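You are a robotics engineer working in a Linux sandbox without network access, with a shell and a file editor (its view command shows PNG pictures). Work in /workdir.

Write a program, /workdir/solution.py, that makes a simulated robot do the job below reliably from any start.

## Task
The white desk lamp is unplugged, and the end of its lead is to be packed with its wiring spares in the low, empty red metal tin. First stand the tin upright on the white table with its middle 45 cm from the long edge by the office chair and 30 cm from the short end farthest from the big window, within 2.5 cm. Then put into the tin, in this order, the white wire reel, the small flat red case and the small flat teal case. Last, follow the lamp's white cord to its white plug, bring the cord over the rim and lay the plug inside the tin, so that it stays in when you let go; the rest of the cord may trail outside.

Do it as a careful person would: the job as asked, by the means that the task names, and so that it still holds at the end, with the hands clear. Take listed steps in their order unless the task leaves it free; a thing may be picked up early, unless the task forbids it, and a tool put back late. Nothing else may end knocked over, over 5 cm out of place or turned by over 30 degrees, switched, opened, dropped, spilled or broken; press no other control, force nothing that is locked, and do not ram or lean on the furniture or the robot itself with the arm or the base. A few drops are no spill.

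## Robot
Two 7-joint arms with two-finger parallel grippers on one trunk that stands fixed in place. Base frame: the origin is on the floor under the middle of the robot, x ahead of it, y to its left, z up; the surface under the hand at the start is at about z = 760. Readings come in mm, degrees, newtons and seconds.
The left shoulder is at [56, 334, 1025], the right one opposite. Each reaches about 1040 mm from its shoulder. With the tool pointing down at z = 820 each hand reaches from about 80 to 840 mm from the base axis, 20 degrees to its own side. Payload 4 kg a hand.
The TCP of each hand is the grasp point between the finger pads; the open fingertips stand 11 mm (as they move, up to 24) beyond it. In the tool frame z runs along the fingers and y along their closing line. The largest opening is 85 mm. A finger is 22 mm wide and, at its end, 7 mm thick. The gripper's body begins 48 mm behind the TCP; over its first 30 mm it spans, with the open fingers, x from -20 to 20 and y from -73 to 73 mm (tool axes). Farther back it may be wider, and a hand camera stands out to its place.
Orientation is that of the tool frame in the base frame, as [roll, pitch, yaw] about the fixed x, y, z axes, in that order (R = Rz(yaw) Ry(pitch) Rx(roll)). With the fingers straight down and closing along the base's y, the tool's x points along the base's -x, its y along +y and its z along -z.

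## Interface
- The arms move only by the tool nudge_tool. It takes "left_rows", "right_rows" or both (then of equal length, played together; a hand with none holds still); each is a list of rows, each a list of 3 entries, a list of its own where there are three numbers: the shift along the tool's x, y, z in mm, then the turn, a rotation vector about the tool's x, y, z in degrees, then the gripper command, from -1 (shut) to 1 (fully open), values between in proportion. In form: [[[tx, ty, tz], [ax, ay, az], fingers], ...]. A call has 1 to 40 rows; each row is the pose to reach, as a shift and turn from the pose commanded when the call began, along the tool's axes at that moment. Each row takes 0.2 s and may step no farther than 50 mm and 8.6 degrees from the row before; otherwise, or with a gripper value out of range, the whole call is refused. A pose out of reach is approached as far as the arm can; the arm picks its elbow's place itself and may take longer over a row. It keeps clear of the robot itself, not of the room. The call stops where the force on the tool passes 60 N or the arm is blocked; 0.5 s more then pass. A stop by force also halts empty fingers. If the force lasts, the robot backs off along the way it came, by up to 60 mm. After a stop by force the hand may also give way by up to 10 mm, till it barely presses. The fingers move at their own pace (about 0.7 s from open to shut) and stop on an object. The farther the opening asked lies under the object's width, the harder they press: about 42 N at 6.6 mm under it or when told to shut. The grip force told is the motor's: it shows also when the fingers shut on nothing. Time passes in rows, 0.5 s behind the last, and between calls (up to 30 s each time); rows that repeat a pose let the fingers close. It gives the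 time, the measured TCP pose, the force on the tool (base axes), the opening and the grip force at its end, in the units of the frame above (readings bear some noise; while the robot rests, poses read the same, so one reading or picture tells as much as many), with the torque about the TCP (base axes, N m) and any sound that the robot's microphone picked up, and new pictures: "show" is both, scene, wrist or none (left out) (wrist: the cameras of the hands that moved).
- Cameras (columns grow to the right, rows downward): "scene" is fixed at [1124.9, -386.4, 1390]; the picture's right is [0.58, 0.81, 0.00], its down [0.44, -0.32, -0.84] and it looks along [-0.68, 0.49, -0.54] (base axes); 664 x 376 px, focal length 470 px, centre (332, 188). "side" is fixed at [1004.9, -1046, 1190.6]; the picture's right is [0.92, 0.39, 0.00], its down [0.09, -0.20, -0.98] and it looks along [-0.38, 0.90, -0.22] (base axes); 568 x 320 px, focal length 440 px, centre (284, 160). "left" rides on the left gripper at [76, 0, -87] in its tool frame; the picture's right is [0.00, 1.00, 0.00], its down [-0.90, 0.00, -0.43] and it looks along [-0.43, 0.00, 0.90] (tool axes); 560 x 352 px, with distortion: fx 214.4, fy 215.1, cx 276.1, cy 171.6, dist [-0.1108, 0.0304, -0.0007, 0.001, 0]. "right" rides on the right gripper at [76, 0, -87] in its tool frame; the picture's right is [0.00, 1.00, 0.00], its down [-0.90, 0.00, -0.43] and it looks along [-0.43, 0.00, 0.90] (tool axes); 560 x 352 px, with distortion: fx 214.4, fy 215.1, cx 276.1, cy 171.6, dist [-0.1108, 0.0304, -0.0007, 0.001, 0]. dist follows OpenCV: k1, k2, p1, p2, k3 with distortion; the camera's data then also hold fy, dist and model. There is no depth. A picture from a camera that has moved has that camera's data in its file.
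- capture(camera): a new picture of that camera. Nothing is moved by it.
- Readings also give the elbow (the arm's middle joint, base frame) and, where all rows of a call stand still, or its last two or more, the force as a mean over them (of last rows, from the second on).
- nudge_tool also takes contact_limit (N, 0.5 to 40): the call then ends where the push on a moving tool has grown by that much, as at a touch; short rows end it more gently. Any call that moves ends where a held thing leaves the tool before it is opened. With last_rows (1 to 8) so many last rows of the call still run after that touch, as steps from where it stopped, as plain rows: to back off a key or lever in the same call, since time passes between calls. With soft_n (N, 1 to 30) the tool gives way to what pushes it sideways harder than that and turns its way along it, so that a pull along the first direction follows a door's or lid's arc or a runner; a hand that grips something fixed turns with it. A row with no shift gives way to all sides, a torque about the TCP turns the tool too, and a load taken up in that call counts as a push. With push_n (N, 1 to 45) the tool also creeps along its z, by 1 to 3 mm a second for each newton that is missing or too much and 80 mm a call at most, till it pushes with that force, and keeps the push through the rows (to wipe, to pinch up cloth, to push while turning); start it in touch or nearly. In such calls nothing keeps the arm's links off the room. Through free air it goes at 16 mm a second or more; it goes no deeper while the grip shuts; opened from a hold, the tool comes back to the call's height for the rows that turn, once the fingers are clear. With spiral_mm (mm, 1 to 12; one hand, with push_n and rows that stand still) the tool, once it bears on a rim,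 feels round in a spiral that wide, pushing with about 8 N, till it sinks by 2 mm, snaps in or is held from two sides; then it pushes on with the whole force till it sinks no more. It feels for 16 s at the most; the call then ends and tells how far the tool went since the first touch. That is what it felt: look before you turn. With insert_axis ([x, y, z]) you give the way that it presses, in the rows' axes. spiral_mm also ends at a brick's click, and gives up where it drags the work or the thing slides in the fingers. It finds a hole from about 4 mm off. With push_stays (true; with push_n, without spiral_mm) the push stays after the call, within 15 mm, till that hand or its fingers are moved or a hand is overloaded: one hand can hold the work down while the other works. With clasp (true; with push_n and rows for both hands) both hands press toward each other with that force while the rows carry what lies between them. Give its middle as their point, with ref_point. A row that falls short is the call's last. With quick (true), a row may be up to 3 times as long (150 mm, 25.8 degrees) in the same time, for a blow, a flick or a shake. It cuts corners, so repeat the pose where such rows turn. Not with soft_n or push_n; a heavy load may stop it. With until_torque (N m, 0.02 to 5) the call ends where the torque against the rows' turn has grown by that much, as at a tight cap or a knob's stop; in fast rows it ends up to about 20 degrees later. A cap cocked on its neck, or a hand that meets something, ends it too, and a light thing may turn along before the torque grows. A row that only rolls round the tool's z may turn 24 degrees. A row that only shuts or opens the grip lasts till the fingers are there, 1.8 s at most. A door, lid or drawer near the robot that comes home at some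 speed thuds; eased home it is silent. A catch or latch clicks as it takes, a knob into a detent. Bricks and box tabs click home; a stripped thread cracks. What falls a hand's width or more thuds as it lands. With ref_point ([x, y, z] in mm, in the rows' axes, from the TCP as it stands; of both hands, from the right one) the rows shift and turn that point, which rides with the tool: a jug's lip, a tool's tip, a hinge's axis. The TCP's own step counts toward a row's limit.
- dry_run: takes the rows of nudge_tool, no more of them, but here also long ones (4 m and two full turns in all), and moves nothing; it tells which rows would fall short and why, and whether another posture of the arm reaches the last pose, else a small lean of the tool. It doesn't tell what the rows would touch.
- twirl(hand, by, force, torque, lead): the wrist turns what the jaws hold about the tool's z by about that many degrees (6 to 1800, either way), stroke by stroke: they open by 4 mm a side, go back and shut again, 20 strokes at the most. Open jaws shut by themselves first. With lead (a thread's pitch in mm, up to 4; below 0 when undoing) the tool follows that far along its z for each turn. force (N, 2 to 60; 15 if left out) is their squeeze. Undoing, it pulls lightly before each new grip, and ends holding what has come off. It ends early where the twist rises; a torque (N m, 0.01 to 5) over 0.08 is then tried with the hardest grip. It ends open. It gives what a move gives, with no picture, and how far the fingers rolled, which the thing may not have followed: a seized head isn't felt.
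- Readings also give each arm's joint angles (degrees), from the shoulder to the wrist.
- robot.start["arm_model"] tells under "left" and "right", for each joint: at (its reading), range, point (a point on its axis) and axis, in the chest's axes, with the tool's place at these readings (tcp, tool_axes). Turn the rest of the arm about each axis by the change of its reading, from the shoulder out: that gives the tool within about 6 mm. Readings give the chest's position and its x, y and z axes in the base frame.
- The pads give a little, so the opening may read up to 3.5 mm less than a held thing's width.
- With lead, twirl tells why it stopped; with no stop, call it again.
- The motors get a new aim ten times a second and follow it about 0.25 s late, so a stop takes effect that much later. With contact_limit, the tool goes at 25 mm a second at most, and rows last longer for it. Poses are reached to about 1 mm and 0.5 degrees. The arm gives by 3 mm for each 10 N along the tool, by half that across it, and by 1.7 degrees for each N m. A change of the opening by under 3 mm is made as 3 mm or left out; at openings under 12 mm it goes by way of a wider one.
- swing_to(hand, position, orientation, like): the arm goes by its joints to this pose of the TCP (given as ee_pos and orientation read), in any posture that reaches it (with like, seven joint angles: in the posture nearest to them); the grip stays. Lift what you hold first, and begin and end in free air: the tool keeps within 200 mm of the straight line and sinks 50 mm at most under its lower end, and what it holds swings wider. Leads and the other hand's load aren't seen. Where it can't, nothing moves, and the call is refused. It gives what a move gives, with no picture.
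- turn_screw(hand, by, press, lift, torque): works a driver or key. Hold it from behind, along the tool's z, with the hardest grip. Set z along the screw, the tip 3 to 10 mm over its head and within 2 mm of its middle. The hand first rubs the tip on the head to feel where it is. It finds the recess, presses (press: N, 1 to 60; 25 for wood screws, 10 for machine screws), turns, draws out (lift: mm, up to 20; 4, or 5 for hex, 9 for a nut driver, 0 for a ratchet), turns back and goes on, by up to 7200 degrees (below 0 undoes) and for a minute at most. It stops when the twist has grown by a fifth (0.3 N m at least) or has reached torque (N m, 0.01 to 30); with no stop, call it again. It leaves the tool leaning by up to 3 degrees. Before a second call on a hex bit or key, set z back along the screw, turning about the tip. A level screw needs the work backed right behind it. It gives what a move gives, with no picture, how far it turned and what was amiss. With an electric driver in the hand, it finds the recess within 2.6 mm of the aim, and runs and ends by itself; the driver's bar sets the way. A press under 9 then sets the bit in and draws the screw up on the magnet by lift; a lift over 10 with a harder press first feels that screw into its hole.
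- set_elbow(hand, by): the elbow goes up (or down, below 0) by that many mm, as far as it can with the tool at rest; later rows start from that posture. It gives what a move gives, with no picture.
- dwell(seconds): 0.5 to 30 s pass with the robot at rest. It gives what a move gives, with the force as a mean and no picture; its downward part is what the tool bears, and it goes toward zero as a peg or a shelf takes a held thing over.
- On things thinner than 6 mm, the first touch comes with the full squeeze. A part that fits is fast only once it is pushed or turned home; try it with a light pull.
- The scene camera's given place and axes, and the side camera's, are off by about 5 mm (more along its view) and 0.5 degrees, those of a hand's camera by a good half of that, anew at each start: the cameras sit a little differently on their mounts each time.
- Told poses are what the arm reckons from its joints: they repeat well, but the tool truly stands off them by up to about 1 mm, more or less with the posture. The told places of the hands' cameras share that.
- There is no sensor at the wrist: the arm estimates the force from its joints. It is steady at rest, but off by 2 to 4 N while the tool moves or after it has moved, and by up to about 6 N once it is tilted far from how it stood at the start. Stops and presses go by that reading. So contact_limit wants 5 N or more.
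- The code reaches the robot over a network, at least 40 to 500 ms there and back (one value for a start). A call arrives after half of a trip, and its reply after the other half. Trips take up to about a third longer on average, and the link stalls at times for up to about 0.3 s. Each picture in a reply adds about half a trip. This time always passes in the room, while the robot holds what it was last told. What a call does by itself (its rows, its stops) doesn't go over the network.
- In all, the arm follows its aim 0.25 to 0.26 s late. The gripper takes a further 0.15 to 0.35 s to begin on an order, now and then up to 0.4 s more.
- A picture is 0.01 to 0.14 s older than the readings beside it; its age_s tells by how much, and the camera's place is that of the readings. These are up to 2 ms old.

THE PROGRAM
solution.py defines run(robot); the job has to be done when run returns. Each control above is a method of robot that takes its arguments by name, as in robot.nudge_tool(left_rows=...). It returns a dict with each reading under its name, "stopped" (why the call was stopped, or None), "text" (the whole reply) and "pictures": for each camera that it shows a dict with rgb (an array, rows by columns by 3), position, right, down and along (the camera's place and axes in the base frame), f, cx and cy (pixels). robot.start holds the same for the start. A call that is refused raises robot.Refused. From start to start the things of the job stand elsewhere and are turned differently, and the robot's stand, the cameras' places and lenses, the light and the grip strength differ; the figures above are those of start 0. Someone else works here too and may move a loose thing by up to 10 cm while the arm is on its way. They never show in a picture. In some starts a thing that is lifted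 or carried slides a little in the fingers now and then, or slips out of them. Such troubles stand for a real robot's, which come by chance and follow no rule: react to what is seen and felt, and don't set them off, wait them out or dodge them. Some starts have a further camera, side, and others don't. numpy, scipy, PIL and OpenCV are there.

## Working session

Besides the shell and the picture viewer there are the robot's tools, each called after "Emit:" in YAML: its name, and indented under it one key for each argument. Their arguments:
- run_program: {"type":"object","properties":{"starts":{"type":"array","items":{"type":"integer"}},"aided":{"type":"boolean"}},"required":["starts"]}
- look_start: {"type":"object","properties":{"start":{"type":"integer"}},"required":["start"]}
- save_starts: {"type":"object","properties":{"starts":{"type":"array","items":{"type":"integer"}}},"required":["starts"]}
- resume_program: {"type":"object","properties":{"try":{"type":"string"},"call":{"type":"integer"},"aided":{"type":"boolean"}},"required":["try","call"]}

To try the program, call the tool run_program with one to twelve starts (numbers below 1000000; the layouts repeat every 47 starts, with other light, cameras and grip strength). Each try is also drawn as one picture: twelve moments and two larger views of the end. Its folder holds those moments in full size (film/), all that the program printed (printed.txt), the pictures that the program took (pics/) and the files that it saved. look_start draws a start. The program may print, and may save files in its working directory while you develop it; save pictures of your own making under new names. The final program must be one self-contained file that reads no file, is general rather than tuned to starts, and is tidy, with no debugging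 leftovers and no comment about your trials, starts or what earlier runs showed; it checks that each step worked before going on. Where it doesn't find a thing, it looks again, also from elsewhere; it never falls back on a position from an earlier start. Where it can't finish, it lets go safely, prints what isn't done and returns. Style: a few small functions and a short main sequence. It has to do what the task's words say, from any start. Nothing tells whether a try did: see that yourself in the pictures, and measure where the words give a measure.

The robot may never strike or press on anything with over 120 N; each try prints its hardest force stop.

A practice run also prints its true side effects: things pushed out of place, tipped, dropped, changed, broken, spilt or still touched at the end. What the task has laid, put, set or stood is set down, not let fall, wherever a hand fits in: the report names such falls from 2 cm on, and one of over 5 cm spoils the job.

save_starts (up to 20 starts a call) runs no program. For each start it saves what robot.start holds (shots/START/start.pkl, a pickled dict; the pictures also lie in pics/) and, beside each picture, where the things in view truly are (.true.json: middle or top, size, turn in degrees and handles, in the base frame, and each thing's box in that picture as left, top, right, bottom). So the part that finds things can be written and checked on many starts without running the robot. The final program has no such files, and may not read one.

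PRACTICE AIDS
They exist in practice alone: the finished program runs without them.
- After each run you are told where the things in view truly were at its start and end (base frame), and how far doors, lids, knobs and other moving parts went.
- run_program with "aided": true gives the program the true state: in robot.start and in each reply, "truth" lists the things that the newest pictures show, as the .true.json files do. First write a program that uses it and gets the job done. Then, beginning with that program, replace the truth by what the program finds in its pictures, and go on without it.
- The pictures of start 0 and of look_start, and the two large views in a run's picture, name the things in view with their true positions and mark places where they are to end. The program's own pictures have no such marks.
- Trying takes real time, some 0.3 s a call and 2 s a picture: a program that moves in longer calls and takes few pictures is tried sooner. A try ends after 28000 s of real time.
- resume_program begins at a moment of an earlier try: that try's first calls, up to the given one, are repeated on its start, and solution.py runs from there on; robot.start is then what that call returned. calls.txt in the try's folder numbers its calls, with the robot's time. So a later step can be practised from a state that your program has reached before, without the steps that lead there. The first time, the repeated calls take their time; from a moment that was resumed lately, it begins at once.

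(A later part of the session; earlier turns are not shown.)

```bash
cd /workdir; ls; ls src dev/bak; wc -l src/*; cat dev/final.sh; cat src/h_plug.py
```

```text
dev
pics
runs
shots
solution.py
src
start0
tmp
dev/bak:
final_053.py
src_008
src_010
src_016
src_036
src_037
src_039
src_042
src_052

src:
a_head.py
b_view.py
c_things.py
c_zplug.py
d_arm.py
e_room.py
f_bench.py
g_handle.py
h_plug.py
i_job.py
  103 src/a_head.py
  102 src/b_view.py
   93 src/c_things.py
  188 src/c_zplug.py
  155 src/d_arm.py
   56 src/e_room.py
  175 src/f_bench.py
  153 src/g_handle.py
  226 src/h_plug.py
  295 src/i_job.py
 1546 total
#!/bin/bash
cd /workdir
cat src/[a-z]_*.py | grep -vE '^\s*note\(|# DEV$' > solution.py && python -c "import ast;ast.parse(open('solution.py').read())" && wc -l solution.py


# ---------------------------------------------------------------- handling the plug

def bare_table(bench, view):
    """The view with all blanked that is known not to be the table, the cord or the plug."""
    rows, columns = view.hidden.shape
    pixels = np.stack(np.meshgrid(np.arange(1.5, columns, 4), np.arange(1.5, rows, 4)), -1)
    floor = view.on_plane(pixels, TABLE)
    known = ((floor - bench.table.p) @ bench.table.R)[..., :2].min(-1) < 10
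    known |= (floor - view.eye) @ view.axes[2] < 0
    for block, height in product(bench.blocks(["plug"]), (0, 20, 40, 60, 80, 100, 140, 180)):
        if height < min(block.pose.p[2] + block.half[2] + 10, view.eye[2]) - TABLE:
            known |= distance_to(block, floor + (view.eye - floor) * height / (view.eye[2] - TABLE)) < 8
    view = copy(view)
    view.hide(cv2.resize(np.uint8(known), (columns, rows), interpolation=cv2.INTER_NEAREST) > 0)
    return view


def likely_plugs(bench, views, centre, radius):
    """The likeliest plugs that lie on the table within the radius of the centre, clear of the other things."""
    places = bench.table.p + np.array(list(product(range(10, 620, 6), range(150, 960, 6), [0]))) @ bench.table.R.T
    places = places[np.linalg.norm((places - centre)[:, :2], axis=1) < radius]
    places = places[np.linalg.norm(places - bench.spot(*CORD_ROOT), axis=1) > (195 if bench.berths else 110)]
    places = places[np.min([distance_to(block, places + 20 * UP) for block in bench.blocks(["plug"])], axis=0) > 12]
    return spot_plug([bare_table(bench, view) for view in views], places, 4) if len(places) else []


def inspect_plug(bench, place):
    """Look closely round the place from three sides, and note the plug's pose and its cord if it is there."""
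    bench.things["plug"] = upright(place, 0)
    views = [bench.look_at(place, 80, 220)]
    for pose, _ in likely_plugs(bench, views, place, 130)[:1]:
        bench.things["plug"] = pose
        views += [bench.look_at(pose.p, 48, 200, aside) for aside in (45, -35)]
        bench.things["plug"], score = fit_plug(views, pose.p)
        if score > KINDS["plug"].sure:
            bench.cord = cord_points(views, bench.things["plug"])
            return True
    del bench.things["plug"]
    return False


def cord_views(bench, aside=0):
    return [bench.look_at(bench.spot(x, y), down, far, aside) for x, y, down, far in CORD_LOOKOUTS]


def find_plug(bench):
    """Look over all that the cord can reach, and take the likeliest plug that also holds up from close by."""
    for aside in (0, -25):
        for pose, _ in likely_plugs(bench, cord_views(bench, aside), bench.spot(*CORD_ROOT), CORD_LENGTH)[:2]:
            if inspect_plug(bench, pose.p):
                return


def inspect_tin(bench):
    """Look into the tin from two sides and from above; note the plug's pose and its cord if it is in it or on it."""
    bench.things.pop("plug", None)
    views = [bench.look_at(bench.where("tin").p + 60 * UP, 55, 230, aside) for aside in (55, -55)]
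    views.append(check_tin(bench))
    plug = fit_plug_at_tin(views, tin_frame(bench))
    if plug:
        bench.things["plug"], bench.cord = plug, cord_points(views, plug)


def at_tin(bench, plug):
    """Whether the plug is in the tin or on its rim."""
    return apart(plug.p, bench.where("tin").p) < (80 if plug.p[2] > TABLE + 45 else 45)


def fresh_plug(bench):
    """The plug's pose, as seen just before it is handled; once it has been carried to the tin, that is checked too."""
    plug, bench.tugged = bench.things.get("plug"), True
    if bench.berths:
        inspect_tin(bench)
        if "plug" in bench.things:
            return bench.things["plug"]
    if plug and not at_tin(bench, plug):
        inspect_plug(bench, plug.p)
    return bench.where("plug")


def confirm_plug(bench, view, name, within):
    """Check that the plug still lies as it was last seen."""
    before = bench.things[name]
    C, _, scores = refine(plug_score([view], before.p), *batch([before] * 4), 2.0, np.eye(3)[:2], UP[None])
    note("confirm_plug", scores[0], C[0] - before.p)
    if scores[0] < 0.5 * KINDS[name].sure or apart(C[0], before.p) > within:
        raise Trouble("the plug isn't as it was last seen")


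def hook(bench, plug):
    """From -1 to 1, how far and which way round the cord hooks back to get to the plug's sleeve."""
    sleeve = heading_of(plug.R[:, 0])
    back = turn("z", heading_of(bench.spot(*CORD_ROOT) - plug.p) - sleeve)[:, 0]
    beside = np.clip((bench.cord - plug.p) @ turn("z", sleeve)[:, 1], -30, 30).sum() / (len(bench.cord) + 1)
    return np.sign(beside + 10 * back[1]) * np.clip(1.5 * back[0], -1, 0)


def cord_strain(bench, plug, targets):
    """By how many degrees the plug at the targets is turned against its springy cord, which swings about the lamp.

    A turn that curls a hook in the cord tighter counts for more: it shortens the cord, which then tugs at the lamp."""
    root = bench.spot(*CORD_ROOT)
    at_ease = turn("z", heading_of(targets.p - root) - heading_of(plug.p - root)) @ plug.R
    spins = Rotation.from_matrix(targets.R @ at_ease.swapaxes(-1, -2)).as_rotvec(degrees=True)
    return np.linalg.norm(spins, axis=-1) + 3 * np.maximum(hook(bench, plug) * spins[..., 2], 0)


def plug_skin():
    """Points spread evenly over the plug's body, its sleeve and its pins."""
    around = np.random.default_rng(0).uniform(-1, 1, (6000, 3)) * (PLUG_HALF + 1)
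    core = np.clip(around, -PLUG_CORE, PLUG_CORE)
    body = (core + PLUG_BEVEL * unit(around - core))[np.abs(plug_distance(upright((0, 0, 0), 0), around)) < 1]
    sleeve = [circle(4.4 if x < 35 else 2.3, x, 16)[:, [2, 0, 1]] + 2.5 * UP for x in range(21, 44, 2)]
    pins = [circle(2, z, 4)[:, :3] + [0, y, 0] for y in (-9.5, 9.5) for z in range(-31, -12, 3)]
    return np.concatenate([body, *sleeve, *pins])


# A way to hold the plug: the point between the pads, the closing lines, the width, how askew the jaws may come.
Pinch = namedtuple("Pinch", "middle lines width askews cost")
PINCHES = [Pinch((0, 0, 0), turn("z", [0, 180]), 35.4, range(-32, 33, 8), 0),  # by its sides
           Pinch((0, 0, 0), turn("z", [90, 270]), 39.6, range(-24, 25, 8), 6),  # by its ends
           Pinch((0, 0, 0), turn("x", [90, 270]), 24, range(-24, 25, 12), 4),  # by its faces
           Pinch((35, 0, 2.5), turn("x", range(0, 360, 20)), 8.8, [0], 0)]  # by its sleeve
TIPS = np.array(list(product((-15, -10, -5, 0, 5, 10, 15), [0], (-8, -4, 0, 4, 9))), float)


def under_pads(points, margin):
    """For each place of the fingertips, which of the points (tool axes) the pads sweep over as they shut."""
    return (np.abs(points[:, 0] - TIPS[:, :1]) < 11 + margin) & (points[:, 2] < TIPS[:, 2:] + margin)


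def pad_cover(body, half):
    """How much of the plug (tool axes) the emptier pad gets; nothing where a wider part comes between the pads."""
    across = body[:, 1]
    cover = np.minimum(*(under_pads(body, -2) @ (side * across > half - 1.2).astype(float) for side in (-1, 1)))
    return cover * ((under_pads(body, 1) * np.abs(across)).max(1) < half + 1)


def wedging(body):
    """A cost for a body (tool axes) that is wider beside the pads than between them: they may squeeze it out."""
    beside = [across.max() - (under_pads(body, -2) * across).max(1) for across in (body[:, 1], -body[:, 1])]
    return 3 * np.maximum(np.max(beside, axis=0) - 2.5, 0)


def tangling(cord, half):
    """A cost for cord (tool axes) that the pads would sweep up, or that would run between the knuckles and catch."""
    aside = np.abs(cord[:, 1])
    swept = under_pads(cord, 4) & (aside > max(half - 4, 7)) & (aside < half + 50)
    caught = (aside < half + 25) & (np.abs(cord[:, 0] - TIPS[:, :1]) < 24) & (cord[:, 2] < TIPS[:, 2:] - 34)
    return np.minimum(swept.sum(1) / 2, 30) + np.clip((caught.sum(1) - 8) / 2, 0, 25)


def pinch_entries(arm, plug, pinch, square):
    """The ways in which the arm can come round the plug for a square hold, with their costs.

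    The jaws may come askew, as they square the plug when they shut, unless they shut nearly along a diagonal."""
    askews = np.array(list(product(pinch.askews, repeat=2)))
    entries = square @ turn("XZ", *askews.T)
    shares = np.sort(np.abs(entries[:, :, 1]) / PLUG_CORE)
    awry = shares[:, 1] / shares[:, 2] * askews.any(1)
    tools = fingers_at(plug.p + plug.R @ pinch.middle, plug.R @ entries, pinch.width)
    usable = (awry < 0.6) & (tools.R[:, 2, 2] < -0.2) & arm.reaches(tools)
    return zip(entries[usable], (np.hypot(*askews.T) / 6 + 25 * awry ** 2)[usable])


def plug_grips(bench):
    """Grips on the plug, costed by how much of it the pads get and by the cord in their way."""
    plug, skin = bench.things["plug"], plug_skin()
    solid = plug_distance(upright((0, 0, 0), 0), skin) < 0.5
    for pinch in PINCHES:
        half, body, cord = pinch.width / 2, skin - pinch.middle, (bench.cord - plug.p) @ plug.R - pinch.middle
        for line, rise in product(pinch.lines, range(0, 360, 12)):
            square = line @ turn("y", rise) @ attitude(0, 0)
            holds = [fingers_at(pinch.middle + square @ tip, square, pinch.width) for tip in TIPS]
            hold_costs = pinch.cost + 240 / (pad_cover(body @ square, half) + 2)
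            for R, askew in pinch_entries(bench.left, plug, pinch, square):
                spans = (under_pads(body @ R, 1) * np.abs(body @ R[:, 1])).max(1)
                costs = hold_costs + askew + 2 * np.maximum(spans - half - 8, 0) + tangling(cord @ R, half)
                costs += (askew > 0) * wedging(body[solid] @ R)
                for index, play in product(np.nonzero(costs < 60)[0], (10, 22)):
                    entry = fingers_at(pinch.middle + R @ TIPS[index], R, pinch.width)
                    opening = min(6 * round((2 * spans[index] + play) / 6), 84)
                    yield Grip(entry, holds[index], opening, pinch.width, costs[index] + (22 - play) / 2)


def cord_grips(bench):
    """Grips on the cord where it lies on the table beside the plug, by which that can be towed."""
    plug, low = bench.things["plug"], bench.cord[bench.cord[:, 2] < TABLE + 9, :2]
    for point in np.unique(low, axis=0):
        near = low[np.linalg.norm(low - point, axis=1) < 14]
        if len(near) < 7 or np.ptp(near, axis=0).max() < 15 or apart(near.mean(0), point) > 3:
            continue
        along = heading_of(np.linalg.svd(near - near.mean(0))[2][0])
        for flip, askew, tilt in product((0, 180), range(-45, 46, 15), (40, 50, 60)):
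            R = attitude(along + flip + askew, tilt)
            tool = fingers_at([*near.mean(0), TABLE - 2] + 11 * R[:, 0], R, 4)
            if room(bench.left, batch([tool]), 40, [block_of("plug", plug)]) > 0:
                entry, hold = (compose(inverse(plug), shifted(tool, lift * UP)) for lift in (0, 6))
                yield Grip(entry, hold, 40, 4, 38 + abs(askew) / 3)


def plug_spots(bench, plug):
    """Poses in which the plug lies handy, with its cord at ease and off the goal."""
    root = bench.spot(*CORD_ROOT)
    others = [pose.p for name, pose in bench.things.items() if name != "plug"] + [bench.goal]
    lead, targets = np.clip(apart(plug.p, root) + 15, 310, 320 if bench.berths else 430), []
    for angle, swing in product(range(185, 222, 4), range(-180, 180, 12)):
        place = root + bench.table.R @ turn("z", angle)[:, 0] * lead
        gap = min(apart(place, other) for other in others)
        target = Pose(np.r_[place[:2], min(plug.p[2], TABLE + 32)], turn("z", swing) @ plug.R)
        if gap > 110:
            cost = max(190 - gap, 0) / 5 + apart(place, SHOULDER["left"]) / 15 + cord_strain(bench, plug, target) / 8
            targets.append((target, cost))
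    return targets


def fetch_plug(bench):
    """Bring the plug into the open, beside the goal."""
    grips = [*(grip._replace(hold=grip.entry) for grip in plug_grips(bench)), *cord_grips(bench)]
    plan = plan_move(bench, "plug", grips, plug_spots(bench, bench.things["plug"]), [bench.left])
    if plan is None:
        raise Trouble("the hand can't get at the plug")
    take(bench, "plug", plan, leeway=45)
    set_down(bench, plan.arm, plan.target)
```

```bash
cd /workdir; cat src/i_job.py; cat dev/t63.py; cat dev/t62.py
```

```text
# ---------------------------------------------------------------- the steps of the job

Step = namedtuple("Step", "words action")
TRIES = 10
# For each spare: the height on which it comes to lie, and how far it can lie towards the tin's far wall.
STACK = {"reel": (4, 14), "red case": (24, 14.5), "teal case": (38, 17)}
GAP = -22.0  # the middle of the gap that the stack leaves for the plug
LOWEST = 17  # with a spare held lower than this, the knuckles would wedge in the tin's rim


def survey(bench):
    """Take up the working posture, find the table and the things, and measure the table anew from all the views."""
    bench.right.swing_home()
    bench.left.swing_home()
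    for heading in (0, -30, 30, 0):
        bench.table = find_table(bench.views)
        if bench.table:
            break
        bench.left.move(Pose(bench.left.home.p, attitude(heading, 15)))
        bench.views.append(bench.left.look())
    else:
        raise Trouble("the table's corner is not to be seen")
    views = bench.search(["tin", *SPARES])
    along_cord = cord_views(bench)
    bench.table, bench.surveyed = find_table(bench.views + views + along_cord) or bench.table, True
    for pose, score in likely_plugs(bench, along_cord, bench.spot(*CORD_ROOT), CORD_LENGTH)[:1]:
        note("survey plug", (pose.p - bench.table.p) @ bench.table.R, score * 100)
        if score > 0.8 * KINDS["plug"].sure:
            bench.things["plug"] = pose


def goal_is_bare(bench):
    """Whether neither the plug nor its cord shows where the tin is to stand."""
    view = bench.look_at(bench.goal, 70, 280)
    if apart(bench.where("tin").p, bench.goal) < 170:
        bench.notice(view, "tin")
    rings = np.concatenate([circle(radius, 2, 90) for radius in range(2, 72, 2)])[:, :3] + bench.goal
    hull = view.hull(bench.things["tin"].p + np.r_[circle(60, 60, 16), circle(52, 0, 16)][:, :3])
    rings = rings[[cv2.pointPolygonTest(hull, pixel, False) < 0 for pixel in view.project(rings).tolist()]]
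    ridges = sample(cv2.GaussianBlur(view.grey - cordless(view, bench.goal), (0, 0), 0.8), view.project(rings))
    note("bare", np.sort(np.nan_to_num(ridges))[-10:-9] * 100, np.nanmedian(ridges) * 100)
    return (ridges > 0.045).sum() < 10


def clear_goal(bench):
    """Move the spares, the plug and its cord off the place where the tin is to stand."""
    for name in SPARES:
        if name in bench.things and apart(bench.things[name].p, bench.goal) < 95:
            fetch_near(bench, name)
    for _ in range(2):
        if apart(bench.where("plug").p, bench.goal) > 150 and goal_is_bare(bench):
            break
        fresh_plug(bench)
        fetch_plug(bench)


def plug_riders(bench):
    """Blocks for the plug and its sleeve if they are in the tin; moving the tin means checking the plug anew."""
    if bench.berths and "plug" not in bench.things:
        inspect_tin(bench)
    if "plug" not in bench.things or not at_tin(bench, bench.things["plug"]):
        return []
    plug = bench.things.pop("plug")
    bench.packed, bench.mendings = list(SPARES), bench.mendings + 1
    return [block_of("plug", plug), Block(upright(plug.p + 34 * plug.R[:, 0], 0), np.full(3, 9), 9)]


def stand_tin(bench):
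    """Stand the tin on the goal, without turning it if anything is in it, and check where it stands."""
    if apart(bench.where("tin").p, bench.goal) > 12:
        riders = plug_riders(bench)
        if not riders:
            clear_goal(bench)
        others = bench.blocks(["tin"])
        grips, yaws = (tin_grips(20, 50), [0]) if bench.packed else (tin_grips(34, 36), range(0, 360, 15))
        targets = [(upright(bench.goal, yaw), 0) for yaw in yaws]
        plan = plan_move(bench, "tin", grips, targets, [bench.left], (others + riders, others))
        if plan is None:
            raise Trouble("the hand can't get at the tin")
        take(bench, "tin", plan)
        set_down(bench, plan.arm, plan.target)
        bench.things["tin"] = upright(bench.goal, 0)
    check_tin(bench)


def in_tin(bench, x, height):
    """The pose in the tin that far from its middle towards the stack's wall, and that high."""
    return compose(tin_frame(bench), upright((x, 0, height), 0))


def shows_in_tin(bench, name):
    """Whether the spare's colour shows on top of the stack."""
    view, (floor, offset) = check_tin(bench), STACK[name]
    top = in_tin(bench, offset, floor + 2 * KINDS[name].half[2]).p
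    rings = top + np.r_[circle(11, 0, 16), circle(16, 0, 16)][:, :3]
    note("shows", name, (sample(view.maps[KINDS[name].tone], view.project(rings)) > 0.15).mean() * 100)
    return (sample(view.maps[KINDS[name].tone], view.project(rings)) > 0.15).mean() > 0.35


def plan_packing(bench, name):
    """The steepest grip with which the left hand gets the spare onto the stack, or None."""
    arm, (floor, offset) = bench.left, STACK[name]
    yaws = range(0, 360, 15) if name == "reel" else (0, 180)
    targets = [(compose(in_tin(bench, offset, floor), upright((0, 0, 0), yaw)), 0) for yaw in yaws]
    blocks, above = (bench.blocks([name]), bench.blocks([name, "tin"])), in_tin(bench, offset, 85)
    tilts = [tilt for tilt in range(11, 35)
             if arm.reaches(compose(above, fingers_at((-7, 0, 6), attitude(0, tilt), 50)))]
    plans = (plan_move(bench, name, spare_grips(name, [tilt]), targets, [arm], blocks) for tilt in tilts[:13:4] or [35])
    return next(filter(None, plans), None)


def lower_spare(bench, name, plan):
    """Bring the held spare over the tin, lower it onto the stack and let go."""
    def held_at(x, height):
        return compose(in_tin(bench, x, height), hold)

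    arm, (floor, offset) = plan.arm, STACK[name]
    hold = compose(upright((0, 0, 0), -heading_of(plan.grip.hold.R[:, 0])), plan.grip.hold)
    bench.travel(arm, held_at(10, 80))
    bench.confirm(arm.look(), "tin", 12)
    arm.move(held_at(10, 70))
    short = arm.feel(held_at(11, 58), held_at(offset, floor + 14), held_at(offset, max(floor + 1.5, LOWEST)))
    note("short", short)
    if short > 15:
        arm.move(held_at(10, 85), step=10)
        raise Trouble(f"the {name} doesn't go down into the tin")
    if short > 1.5:
        arm.move(shifted(arm.pose, 1.5 * UP))
    let_go(arm, 4.5)


def pack(bench, name):
    """Lay a spare on the stack by the tin's far wall, which leaves a gap for the plug on the near side."""
    if name in bench.things or not shows_in_tin(bench, name):
        plan = plan_packing(bench, name)
        if plan is None:
            fetch_near(bench, name)
            plan = plan_packing(bench, name)
        if plan is None:
            raise Trouble(f"the left hand can't get at the {name}")
        take(bench, name, plan)
        lower_spare(bench, name, plan)
        if not shows_in_tin(bench, name):
            raise Trouble(f"the {name} doesn't show in the tin")
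    bench.packed.append(name)


def berth_heights(R):
    """How high the plug's middle comes to lie in the gap beside the stack, for each way it is turned in the tin."""
    x, y, z = np.moveaxis(plug_skin()[::4] @ R.transpose(0, 2, 1) + [GAP, 0, 0], -1, 0)
    wall, stack = np.clip((np.hypot(x, y) - 38) / 0.115, 20, 60), np.clip(52 + 8 * (x + 3), 20, 52)
    return (np.maximum(wall, stack) - z).max(1)


def plug_berths(bench, plug):
    """Poses in which to let the plug go in the gap, costed by its height and by the strain and pull on its cord."""
    R = turn("ZYX", *np.array(list(product(range(0, 360, 15), range(0, -91, -15), range(0, 360, 15)))).T)
    heights, R = np.maximum(berth_heights(R), [[56], [64]]).ravel(), np.tile(R, (2, 1, 1))
    berths = compose(tin_frame(bench), Pose((heights[:, None] + 3) * UP + [GAP, 0, 0], R))
    costs = (1.5 + bench.layings) * (plug_middle(berths)[:, 2] - TABLE - 49) + cord_strain(bench, plug, berths) / 6
    costs += np.maximum(bench.lead(berths) - 366, 0) / 2.5 + 6 * (berths.R[:, 2, 0] < 0.1)
    costs += sum(np.maximum(60 - angle_between(tried, berths), 0) / 3 for tried in bench.berths)
    return [(Pose(berths.p[i], berths.R[i]), costs[i]) for i in np.argsort(costs)[:2500]]


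def seated(bench):
    """Whether the plug was last seen down in the tin; once it has been laid thrice, it may stand out of it a little."""
    if "plug" not in bench.things:
        return False
    middle = plug_middle(bench.things["plug"])
    return apart(middle, bench.where("tin").p) < 34 and middle[2] < TABLE + (62 if bench.layings < 3 else 70)


def plan_laying(bench):
    """A grip and a berth for the plug; if it is taken off the tin, the fingers come and shut above the rim."""
    def shuts_freely(grip):
        entry = batch([compose(plug, grip.entry)])
        return all(room(bench.left, entry, gap, [wall]) > -3 for gap in np.linspace(grip.width, grip.opening, 4))

    plug, (floor, offset) = bench.things["plug"], STACK["teal case"]
    tin, others, grips = block_of("tin", tin_frame(bench)), bench.blocks(["plug", "tin"]), plug_grips(bench)
    wall = tin._replace(hollow=True)
    if at_tin(bench, plug):
        tin, grips = tin._replace(half=np.array([80, 80, 30]), rounding=80), filter(shuts_freely, grips)
    blocks = others + [tin], others + [block_of("teal case", in_tin(bench, offset, floor)), wall]
    return plan_move(bench, "plug", grips, plug_berths(bench, plug), [bench.left], blocks)


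def lower_plug(bench, plan):
    """Bring the held plug over the rim, lower it into the gap beside the stack and let go."""
    def over_gap(height):
        return compose(Pose(in_tin(bench, GAP, height).p, plan.target.R), plan.grip.hold)

    arm, height = plan.arm, berth_heights((tin_frame(bench).R.T @ plan.target.R)[None])[0]
    bench.berths.append(plan.target)
    bench.travel(arm, over_gap(108))
    bench.confirm(arm.look(), "tin", 25, shown=0.5)
    arm.move(over_gap(102))
    short = arm.feel(over_gap(max(height - 4, 48)))
    note("short", short, "predicted", height); arm.look()
    if arm.pose.p[2] > over_gap(80).p[2]:
        arm.move(over_gap(108))
        raise Trouble("the plug doesn't go down into the tin")
    if short > 1.5:
        arm.move(shifted(arm.pose, 1.5 * UP))
    bench.layings += 1
    let_go(arm, 8)


def lay_plug(bench):
    """Lay the plug into the tin, and check that it has stayed down in it."""
    plug = fresh_plug(bench)
    if not seated(bench):
        plan = plan_laying(bench)
        if not at_tin(bench, plug) and (plan is None or (plan.mark < -32 and apart(plug.p, SHOULDER["left"]) > 850)):
            fetch_plug(bench)
            fresh_plug(bench)
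            plan = plan_laying(bench)
        if plan is None:
            bench.layings += at_tin(bench, plug)
            raise Trouble("there is no good grip on the plug")
        take(bench, "plug", plan, leeway=7.5)
        if abs(plan.arm.opening - plan.grip.width) > 6:
            raise Trouble("the plug lies askew in the fingers")
        lower_plug(bench, plan)
        inspect_tin(bench)
    if not seated(bench):
        raise Trouble("the plug doesn't lie down in the tin")
    bench.packed.append("plug")


def put_aside(bench, arm):
    """Set down what the hand holds, on an open spot or straight below it if nothing stands there."""
    name, held = arm.load.name, compose(arm.pose, arm.load.pose)
    below = Pose(np.r_[held.p[:2], TABLE + 22 * (name == "plug")], held.R)
    crowded = min(distance_to(block, below.p) for block in bench.blocks()) < 35
    targets = [(below, 60 + 200 * crowded)] + (plug_spots(bench, below) if name == "plug" else free_spots(bench, name))
    marks = ease(arm, compose(batch(pose for pose, _ in targets), inverse(arm.load.pose)), 60, bench.blocks())
    set_down(bench, arm, targets[(marks - [cost for _, cost in targets]).argmax()][0])


def recover(bench):
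    """After a mishap: set down what a hand still holds, and draw the hands back."""
    for arm in (bench.left, bench.right):
        if arm.load:
            put_aside(bench, arm)
        elif arm.pose.p[2] < TABLE + 70 and arm.pose.R[2, 2] < -0.3:
            arm.move(backed(arm.pose, 55), step=15)
    if bench.surveyed and apart(bench.right.pose.p, bench.right.home.p) > 20:
        bench.travel(bench.right, bench.right.home)


def next_step(bench):
    """The first part of the job that is still to do, or None."""
    if not bench.surveyed:
        return Step("finding the table and the things", survey)
    tolerance = 21 if bench.mendings else 17 if bench.layings else 14
    if "tin" not in bench.things or apart(bench.things["tin"].p, bench.goal) > tolerance:
        return Step("standing the tin at its place", stand_tin)
    for name in SPARES:
        if name not in bench.packed:
            return Step(f"putting the {name} into the tin", partial(pack, name=name))
    if "plug" not in bench.packed:
        return Step("laying the plug into the tin", lay_plug)
    return None


def withdraw(bench):
    if bench.table:
        bench.travel(bench.left, bench.left.home)


def attempt(robot, bench, step):
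    """Try a step with empty hands; tells whether it went through."""
    try:
        recover(bench)
        step.action(bench)
    except (Trouble, robot.Refused) as trouble:
        print(f"Trouble in {step.words}: {trouble}.")
        note("TROUBLE", trouble)
        return False
    return True


def run(robot):
    bench, tries = Bench(robot), Counter()
    while (step := next_step(bench)) and tries[step.words] < TRIES:
        tries[step.words] += 1
        attempt(robot, bench, step)
    for _ in range(TRIES):
        if attempt(robot, bench, Step("taking the hands away", withdraw)):
            break
    print(f"Not done: {step.words}, and what follows it." if step else "The tin stands at its place, packed.")
import os; os.environ['OMP_NUM_THREADS']=os.environ['OPENBLAS_NUM_THREADS']='1'
from sol import *
import pickle,numpy as np,sys
from multiprocessing import Pool
F=[f for f in pickle.load(open('/tmp/hook.pkl','rb')) if abs(f['psi'])>90]
R45=S.turn('z',-45)
def one(f):
    b=mkbench(S.Pose(f['root']-R45@S.CORD_ROOT,R45)); plug=S.Pose(*f['plug']); b.things['plug']=plug; b.cord=f['cord']
    p=S.plan_laying(b); s='L%02d %s %d psi %.0f side %.0f '%(f['L'],f['run'],f['k'],f['psi'],f['side'])
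    if p is None: return s,'NONE',''
    d=S.describe(b,p).split(); i=d.index('BERTH')
    return s,f"{d[0]} ask {d[2]} ({d[i+2]},{d[i+4]},{d[i+6]}) h {S.plug_middle(p.target)[2]-763:.0f}",f"{p.mark:.0f}"
with Pool(4) as P: out=P.map(one,sorted(F,key=lambda f:(f['L'],f['run'])),1)
pickle.dump(out,open(sys.argv[1],'wb'))
if len(sys.argv)>2:
    old=pickle.load(open(sys.argv[2],'rb'))
    for a,b in zip(old,out):
        if a[1]!=b[1]: print(a[0],'|',a[1],a[2],'->',b[1],b[2])
    print(len(out))
from sol import *
import pickle,numpy as np,functools
F=pickle.load(open('fits3.pkl','rb'))
@functools.cache
def lamps(run):
    out=[]
    for n,w,o in pickle.load(open('/workdir/runs/'+run.replace('_','_start')+'/log.pkl','rb')):
        for t in o.get('truth') or []:
            if t['name']=='desk lamp': out.append((n,t['yaw']+45))
    return out
R45=S.turn('z',-45); rows=[]
for f in F:
    if f['src']!='plug': continue
    goal=np.array([749.2,70.8,760])+35.355*np.round((f['tin']-[749.2,70.8,760])/35.355); root=goal+R45@[180,310,0]
    plug=S.Pose(*f['plug']); b=S.heading_of(goal-S.SHOULDER['left'])-35
    Q=S.turn('z',b)@S.turn('ZYX',f['berth'][0],-f['berth'][1],f['berth'][2]); p=f['tin']+S.turn('z',b)@[-22,0,60]
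    psi=S.wrap(S.heading_of(plug.R[:,0])-S.heading_of(root-plug.p)); psi2=S.wrap(S.heading_of(Q[:,0])-S.heading_of(root-p))
    c=(f['cord']-plug.p)@S.turn('z',S.heading_of(plug.R[:,0])); c=c[np.hypot(c[:,0],c[:,1])>30]
    L=lamps(f['run']); l0=[v for n,v in L if n<=f['pics'][-1][0]]; l1=[v for n,v in L if n<=f['pic']+18]
    f.update(psi=psi,psi2=psi2,side=np.median(c[:,1]) if len(c) else 0,span=S.apart(plug.p,root),l0=l0[-1] if l0 else 0,l1=l1[-1] if l1 else 0,root=root); rows.append(f)
pickle.dump(rows,open('/tmp/hook.pkl','wb'))
for f in sorted(rows,key=lambda f:(f['L'],f['run'])):
    if f['l1']-f['l0']>8 or abs(f['psi'])>110: print('L%02d'%f['L'],f['run'],f['k'],f['grip'][:4],f['berth'],'span %.0f psi %.0f side %.0f -> %.0f lamp %.0f>%.0f'%(f['span'],f['psi'],f['side'],f['psi2'],f['l0'],f['l1']),'h',f['end'][2] if np.hypot(*f['end'][:2])<36 else 'OUT')
```

```bash
cd /workdir; cat src/a_head.py src/f_bench.py src/g_handle.py
```

```text
"""Stand the red tin at its place, pack the reel and the two cases into it and lay the lamp's plug in.

The table and the things are found in the hand cameras' pictures, by fitting their outlines. Each step is checked
by sight and by the grip's width; one that fails raises Trouble and is tried anew from a fresh look.
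Lengths are in mm and angles in degrees; poses are in the base frame unless another one is named.
"""
from collections import Counter, namedtuple
from copy import copy
from functools import partial
from itertools import product

import cv2
import numpy as np
from scipy import ndimage
from scipy.spatial.transform import Rotation

TABLE = 760.0
UP = np.array([0.0, 0.0, 1.0])
SHOULDER = {"left": np.array([58.0, 334.0, 1025.0]), "right": np.array([58.0, -334.0, 1025.0])}
HOME = {"left": np.array([430.0, 260.0, 1080.0]), "right": np.array([340.0, -440.0, 1100.0])}
UPPER_ARM, FOREARM, HAND = 421.0, 314.0, 309.5
CAMERA, CAMERA_TILT = np.array([76.0, 0.0, -87.0]), 25.5
Pose = namedtuple("Pose", "p R")


class Trouble(Exception):
    """A step went wrong; looking again and trying anew may mend it."""


# ---------------------------------------------------------------- geometry

def unit(v):
    return v / (np.linalg.norm(v, axis=-1, keepdims=True) + 1e-9)


def turn(axes, *angles):
    """The rotation by the angles about the axes; arrays of angles give arrays of rotations."""
    angles = np.stack(np.broadcast_arrays(*angles), -1)
    turns = Rotation.from_euler(axes, angles.reshape(-1, len(axes)), degrees=True)
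    return turns.as_matrix().reshape(*angles.shape[:-1], 3, 3)


def wrap(angle):
    return (angle + 180) % 360 - 180


def heading_of(v):
    return np.degrees(np.arctan2(v[..., 1], v[..., 0]))


def apart(a, b):
    return float(np.hypot(a[0] - b[0], a[1] - b[1]))


def attitude(heading, tilt, lean=0.0):
    """The tool pointing down, tilted towards the heading and leant sideways, its camera ahead."""
    return turn("ZXY", heading, lean, 180 - tilt) @ turn("z", 180)


def compose(a, b):
    return Pose(a.p + (a.R @ b.p[..., None])[..., 0], a.R @ b.R)


def inverse(a):
    return Pose(-a.R.T @ a.p, a.R.T)


def shifted(pose, by):
    return Pose(pose.p + by, pose.R)


def backed(pose, by):
    """The tool's pose drawn back along its fingers."""
    return shifted(pose, -by * pose.R[..., 2])


def upright(place, yaw):
    return Pose(np.array(place, float), turn("z", yaw))


def batch(poses):
    """Many poses as one, with arrays for its parts."""
    return Pose(*map(np.array, zip(*poses)))


def angle_between(a, b):
    return np.degrees(np.arccos(np.clip(((a.R * b.R).sum((-1, -2)) - 1) / 2, -1, 1)))


def between(a, b, step, angle):
    """Poses on the straight way from a to b, the last one being b."""
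    spin = Rotation.from_matrix(a.R.T @ b.R).as_rotvec()
    count = int(max(np.linalg.norm(b.p - a.p) / step, np.degrees(np.linalg.norm(spin)) / angle)) + 1
    shares = np.arange(1, count + 1) / count
    turns = Rotation.from_rotvec(shares[:, None] * spin).as_matrix()
    return [Pose(a.p + (b.p - a.p) * s, a.R @ R) for s, R in zip(shares, turns)]


def path(start, goals, step, angle):
    poses = [start]
    for goal in goals:
        poses += between(poses[-1], goal, step, angle)
    return poses[1:]


# ---------------------------------------------------------------- what is known, and getting about

Load = namedtuple("Load", "name pose least")  # a held thing, its pose in the tool frame, the least opening on it


def block_of(name, pose):
    kind = KINDS[name]
    middle = [*pose.p[:2], pose.p[2] if name == "plug" else pose.p[2] + kind.half[2]]
    return Block(upright(middle, heading_of(pose.R[:, 0])), np.array(kind.half), kind.rounding)


def room(arm, poses, opening, blocks):
    """The gap round the hand at each pose; far below zero where the arm can't take the pose."""
    gaps, able = np.full(len(poses.p), -100.0), arm.reaches(poses)
    sideways, below = clearance(Pose(poses.p[able], poses.R[able]), hand_balls(opening), blocks)
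    gaps[able] = np.where(below > 0, sideways, -100)
    return gaps


def laden_balls(arm):
    """Balls that fill the hand and what it holds."""
    balls = hand_balls(max(arm.asked, arm.opening))
    if not arm.load:
        return balls
    body = block_of(arm.load.name, upright((0, 0, 0), 0))
    corners = body.pose.p + (body.half - body.half[2]) * list(product((-1, 1), (-1, 1), [0]))
    radius = body.half[2] + 18 * arm.holds("plug")
    return np.r_[balls, np.c_[arm.load.pose.p + corners @ arm.load.pose.R.T, [radius] * 4]]


def ways_to(arm, goal):
    """Ways to the pose, as lists of their corners: straight, over the things or drawn back."""
    def turning_points(pose):
        back = unit((SHOULDER[arm.side] - pose.p) * [1, 1, 0])
        return [shifted(pose, max(TABLE + height - pose.p[2], 0) * UP + far * back)
                for height, far in [(0, 0), (90, 0), (140, 0), (90, 120), (180, 120), (200, 240)]]

    if np.linalg.norm(goal.p - arm.pose.p) < 50 and angle_between(goal, arm.pose) < 10:
        yield [goal]
        return
    for first, last in product(turning_points(arm.pose), turning_points(goal)):
        middle = (first.p + last.p) / 2
        yield [first, last, goal]
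        yield [first, Pose(middle, attitude(arm.bearing(middle), 25)), last, goal]


def viewpoints(arm, point, down, far, aside):
    """Poses that show the point from about that steeply above, that far off and that much aside: eyes, poses, costs.

    From afar the point is in the picture's middle; from close by it may be off it, to spare the wrist."""
    close = far < 250
    changes = np.array(list(product((0, -10, 10, -20, 20, -35, 35, -50, 50), (0, -8, 8, -16, 16, -24, -32),
                                    (0, 30, 60, 100), (0, 0.5, 1) if close else [0], range(0, 1 + 60 * close, 10))))
    swing, dip, further, straighten, lower = changes.T
    swing, slope = aside + swing, down + dip
    eyes = point - (far + further)[:, None] * turn("ZY", arm.bearing(point) + swing, slope)[..., 0]
    R = attitude(arm.bearing(point) + swing * (1 - straighten), 90 + CAMERA_TILT - slope - lower)
    poses = Pose(eyes - R @ CAMERA, R)
    up, across, ahead = (unit(point - eyes)[:, None] @ R @ turn("y", -CAMERA_TILT))[:, 0].T
    askance = np.maximum(np.maximum(np.abs(across) / 0.75, np.abs(up - 0.22 * ahead) / 0.3) - ahead, 0)
    return eyes, poses, np.abs(changes) @ [1, 1.2, 0.25, 2, 0.1] + 300 * askance + 30 * close * arm.straightness(poses)


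class Bench:
    """The arms, the table, where the things on it were last seen and which ones are in the tin."""

    def __init__(self, robot):
        self.left, self.right = Arm(robot, "left"), Arm(robot, "right")
        self.views = [arm.view(robot.start["pictures"][arm.side]) for arm in (self.left, self.right)]
        self.table, self.surveyed, self.packed = None, False, []
        self.things, self.lost = {}, {}  # the poses that hold, and those in doubt, of which the hands still keep clear
        self.cord, self.tugged = np.zeros((0, 3)), False  # the cord near the plug, and whether it may have been moved
        self.layings, self.berths = 0, []  # how often the plug was let go in the tin, and the poses meant for it
        self.mendings = 0  # how often the tin was set right with the plug in it
        self.balked = []  # the tool's poses in grips that failed

    def spot(self, x, y, z=0.0):
        return self.table.p + self.table.R @ [x, y, z]

    @property
    def goal(self):
        return self.spot(*GOAL)

    def lead(self, plugs):
        """How much cord it takes from the lamp to the plug's sleeve."""
        return np.linalg.norm(plugs.p + 45 * plugs.R[..., 0] - self.spot(*CORD_ROOT), axis=-1)

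    def blocks(self, but=()):
        fixed = [Block(compose(self.table, upright(middle, yaw)), np.array(half), rounding)
                 for middle, half, yaw, rounding in [*FURNISHING.values()] + [TURNED_HEAD] * self.tugged]
        return fixed + [block_of(name, pose) for name, pose in (self.lost | self.things).items() if name not in but]

    def travel(self, arm, goal):
        """Go to the pose by the shortest way that leaves room and doesn't pull on the cord."""
        def lead(poses):
            tethered = arm.holds("plug") or (arm.holds("tin") and self.layings)
            return self.lead(compose(poses, arm.load.pose)) if tethered else 0

        def cost(way):
            poses = batch(path(start, way, 30, 10))
            gaps, below = clearance(poses, balls, blocks)
            pull = np.maximum(lead(poses) - max(lead(start), lead(goal)) - 10, 0)
            squeeze = np.maximum(30 - np.minimum(gaps, below + 10), 0) ** 2 / 30
            return (1 + 8 * ~arm.reaches(poses) + 3 * arm.straightness(poses) + squeeze + pull).sum()

        start, balls, blocks = arm.pose, laden_balls(arm), self.blocks()
        way = min(ways_to(arm, goal), key=cost)
        corners = [pose for pose in way if np.linalg.norm(pose.p - start.p) * np.linalg.norm(pose.p - goal.p) > 1]
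        for pose in corners + [goal]:
            arm.move(pose)
            arm.raise_elbow()

    def unwind(self, arm):
        if arm.wound:
            self.travel(arm, arm.home)
            arm.swing_home()

    def look_at(self, point, down, far, aside=0.0):
        """The left hand's view of the point, from where there is room and nothing is in the way."""
        arm = self.left
        eyes, poses, costs = viewpoints(arm, point, down, far, aside)
        blocks = [block for block in self.blocks() if distance_to(block, point) > 15]
        free = np.min([distance_to(block, np.linspace(point, eyes, 20)).min(0) for block in blocks], axis=0)
        costs += 2 * np.maximum(28 - free, 0) + 10 * np.maximum(25 - room(arm, poses, 85, self.blocks()), 0)
        arm.asked = arm.asked if arm.load else 85
        self.travel(arm, Pose(poses.p[costs.argmin()], poses.R[costs.argmin()]))
        return arm.look()

    def image_for(self, view, name):
        tone = KINDS[name].tone
        if name == "tin" or "tin" not in self.things:
            return view.maps[tone]
        return view.without(tone, self.things["tin"].p + np.r_[circle(55, 60, 16), circle(46, 0, 16)][:, :3])

    def notice(self, view, name):
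        """Look for the thing all over the table in the view, and note its pose if it is there."""
        kind, image = KINDS[name], self.image_for(view, name)
        places = spots(view, image, kind.spot, 2 * kind.half[2], self.table, WORK_AREA, 8 if name == "reel" else 3)
        pose, score = fit(view, image, name, places) if len(places) else (None, 0)
        if score > kind.sure:
            self.things[name] = pose
        return score > kind.sure

    def confirm(self, view, name, within, shown=0.8):
        """Check that the thing, of which that share should show, lies as last seen; note its pose more exactly."""
        def unmoved(pose, limit):
            return apart(pose.p, before.p) < limit and not ("case" in name and angle_between(before, pose) > 20)

        before = self.lost[name] = self.things.pop(name)
        pose, score = fit(view, self.image_for(view, name), name, before.p[None], 4.0)
        if score > shown * KINDS[name].sure and unmoved(pose, min(within, 12)):
            self.things[name] = pose
        elif not (self.notice(view, name) and unmoved(self.things[name], within)):
            raise Trouble(f"the {name} isn't as it was last seen")

    def search(self, names):
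        """Look over the table from one place after another till all the things are found; gives the views."""
        views = []
        for x, y, down, far in LOOKOUTS:
            missing = [name for name in names if name not in self.things]
            if not missing:
                break
            views.append(self.look_at(self.spot(x, y), down, far))
            for name in missing:
                self.notice(views[-1], name)
        return views

    def where(self, name):
        if name not in self.things:
            find_plug(self) if name == "plug" else self.search([name])
        if name not in self.things:
            raise Trouble(f"the {name} is not to be seen")
        return self.things[name]


# ---------------------------------------------------------------- choosing a grip, taking and setting down

# Both poses are the tool's in the thing's frame: as the jaws come round it, and once they have squared it.
Grip = namedtuple("Grip", "entry hold opening width cost")
Plan = namedtuple("Plan", "arm grip target mark")


def fingers_at(tip, R, width):
    return backed(Pose(np.array(tip, float), R), fingertip(width))


def tin_grips(opening, height):
    """The tin is taken by its wall, on the hand's right or left, the fingertips reaching down to that height."""
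    for heading, tilt, side in product(range(0, 360, 15), (15, 22, 30, 38), (-1, 1)):
        tip = (0, (41 + height / 9) * side, height)
        hold = compose(upright((0, 0, 0), heading), fingers_at(tip, attitude(0, tilt, -9 * side), 2))
        yield Grip(hold, hold, opening, 6, 0)


def spare_grips(name, tilts, either_way=False):
    """The reel is taken from any side, a case by its ends or, if either way will do, also by its sides."""
    headings = range(0, 360, 15) if name == "reel" else range(0, 360, 90 if either_way else 180)
    for heading, tilt, play in product(headings, tilts, (22, 12)):
        width = 38 if "case" in name and heading % 180 else KINDS[name].width
        ahead = min(tilt / 4 - (6 if name == "reel" else 10), 0)
        tip = (ahead, 0, 13 if name == "reel" else max(6.5, 2.5 + 11 * np.sin(np.radians(tilt))))
        hold = compose(upright((0, 0, 0), heading), fingers_at(tip, attitude(0, tilt), width))
        yield Grip(hold, hold, width + play, width, 12 - play / 2)


def ease(arm, poses, opening, blocks):
    """How well the hand can come to the poses: by the room round it, an easy wrist and a steep tool, camera on top."""
    gaps = np.minimum(room(arm, poses, opening, blocks), room(arm, backed(poses, 50), opening, blocks))
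    rise, lean, pitch = np.degrees(np.arcsin(0.999 * poses.R[:, 2].T))
    strain = arm.twist(poses) / 30 + 3 * arm.straightness(poses) + (90 + pitch) / 8 + np.maximum(pitch + 40, 0) / 2
    strain += np.abs(lean) / 5 + np.maximum(-10 - rise, 0) / 2
    return np.where(gaps > -2, np.minimum(gaps, 15) - strain, -np.inf)


def likeness(poses, others):
    """For each of the others, a cost for the poses that are much like it."""
    return [np.maximum(15 - np.linalg.norm(poses.p - other.p, axis=1) / 2 - angle_between(other, poses) / 3, 0)
            for other in others]


def plan_move(bench, name, grips, targets, arms, blocks=None):
    """The best arm, grip and target (from pairs of a pose and its cost), or None if none will do.

    The hand has to keep clear of the other things, or of the blocks given for the thing's place and for the target."""
    thing, grips, picks = bench.where(name), list(grips), []
    here, there = blocks or [bench.blocks([name])] * 2
    if not targets:
        return None
    for arm, opening in product(arms, {grip.opening for grip in grips}):
        alike = [grip for grip in grips if grip.opening == opening]
        entries = compose(thing, batch(grip.entry for grip in alike))
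        marks = ease(arm, entries, opening, here) - 6 * (arm is bench.right) - sum(likeness(entries, bench.balked))
        picks += [(mark - grip.cost, arm, grip) for mark, grip in zip(marks, alike) if mark > -np.inf]
    places, costs = batch(pose for pose, _ in targets), np.array([cost for _, cost in targets])
    plan, tried = None, set()
    for mark, arm, grip in sorted(picks, key=lambda pick: -pick[0]):
        if (arm, id(grip.hold)) in tried or (plan and mark + 15 - costs.min() < plan.mark):
            continue
        tried.add((arm, id(grip.hold)))
        marks = mark + ease(arm, compose(places, grip.hold), grip.width + 10, there) - costs
        if marks.max() > (plan.mark if plan else -np.inf):
            plan = Plan(arm, grip, targets[marks.argmax()][0], marks.max())
    return plan


def take(bench, name, plan, leeway=5):
    """Look at the thing again, grip it and lift it, if the grip is as wide as planned, within the leeway."""
    arm, grip = plan.arm, plan.grip
    check = confirm_plug if name == "plug" else Bench.confirm
    arm.asked = 85
    bench.unwind(arm)
    bench.travel(arm, backed(compose(bench.things[name], grip.entry), 65))
    check(bench, arm.look(), name, 20)
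    entry = compose(bench.things[name], grip.entry)
    arm.grip(grip.opening)
    arm.move(backed(entry, 42))
    bench.balked.append(entry)
    if arm.feel(entry) > 5:
        raise Trouble(f"the fingers met something at the {name}")
    if name != "plug":
        bench.confirm(arm.look(), name, 7)
    else: arm.look()  # DEV
    width = arm.grip(0)
    del bench.things[name]
    if width < 2.5 or abs(width - grip.width) > leeway:
        arm.grip(grip.opening)
        raise Trouble(f"the grip on the {name} is {width:.0f} mm wide")
    bench.balked.pop()
    bench.lost.pop(name, None)
    arm.load = Load(name, inverse(grip.hold), width / 2 if name == "tin" else width / 3)
    arm.move(shifted(arm.pose, (45 if name == "plug" else 30) * UP), step=10)


def let_go(arm, play):
    """Open the jaws by that much, and again while the thing wedges in them; draw them back, clear of any cord."""
    away = backed(arm.pose, 100 if arm.holds("plug") else 55)
    for _ in range(3):
        arm.grip(arm.opening + play)
        if arm.told("grasp_force") < 1.2:
            break
    arm.move(away, step=10)


def set_down(bench, arm, target):
    """Lower the held thing till the table bears it, and let go."""
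    name, pose = arm.load.name, compose(target, inverse(arm.load.pose))
    bench.travel(arm, shifted(pose, 25 * UP))
    arm.feel(shifted(pose, -5 * UP))
    let_go(arm, 18)
    bench.things[name] = target


def free_spots(bench, name):
    """Poses on the near part of the table, clear of the other things and the goal, that suit the left hand."""
    others = [pose.p for other, pose in bench.things.items() if other != name] + [bench.goal]
    places = [bench.spot(x, y) for x, y in product(range(90, 400, 60), range(90, 340, 60))]
    gaps = [min(apart(place, other) for other in others) for place in places]
    costs = [max(170 - gap, 0) / 10 + apart(place, bench.spot(200, 200)) / 50 for place, gap in zip(places, gaps)]
    return [(upright(place, bench.left.bearing(place) + flip), cost)
            for place, gap, cost in zip(places, gaps, costs) if gap > 115 for flip in (0, 180)]


def fetch_near(bench, name):
    """Bring a spare, with either hand, to where the left hand can take it well."""
    grips = spare_grips(name, (5, 15, 25, 35, 45), either_way=True)
    plan = plan_move(bench, name, grips, free_spots(bench, name), [bench.left, bench.right])
    if plan is None:
        raise Trouble(f"no hand can get at the {name}")
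    if plan.arm is bench.right:
        bench.travel(bench.left, bench.left.home)
    take(bench, name, plan)
    set_down(bench, plan.arm, plan.target)
    if plan.arm is bench.right:
        bench.travel(bench.right, bench.right.home)


def tin_frame(bench):
    """The tin's place, with x towards the wall by which the spares are stacked."""
    return upright(bench.where("tin").p, bench.left.bearing(bench.goal) - 35)


def check_tin(bench):
    """Look into the tin from above and note where it stands; gives the view."""
    view = bench.look_at(bench.where("tin").p + 40 * UP, 80, 220)
    bench.confirm(view, "tin", 45)
    return view
```

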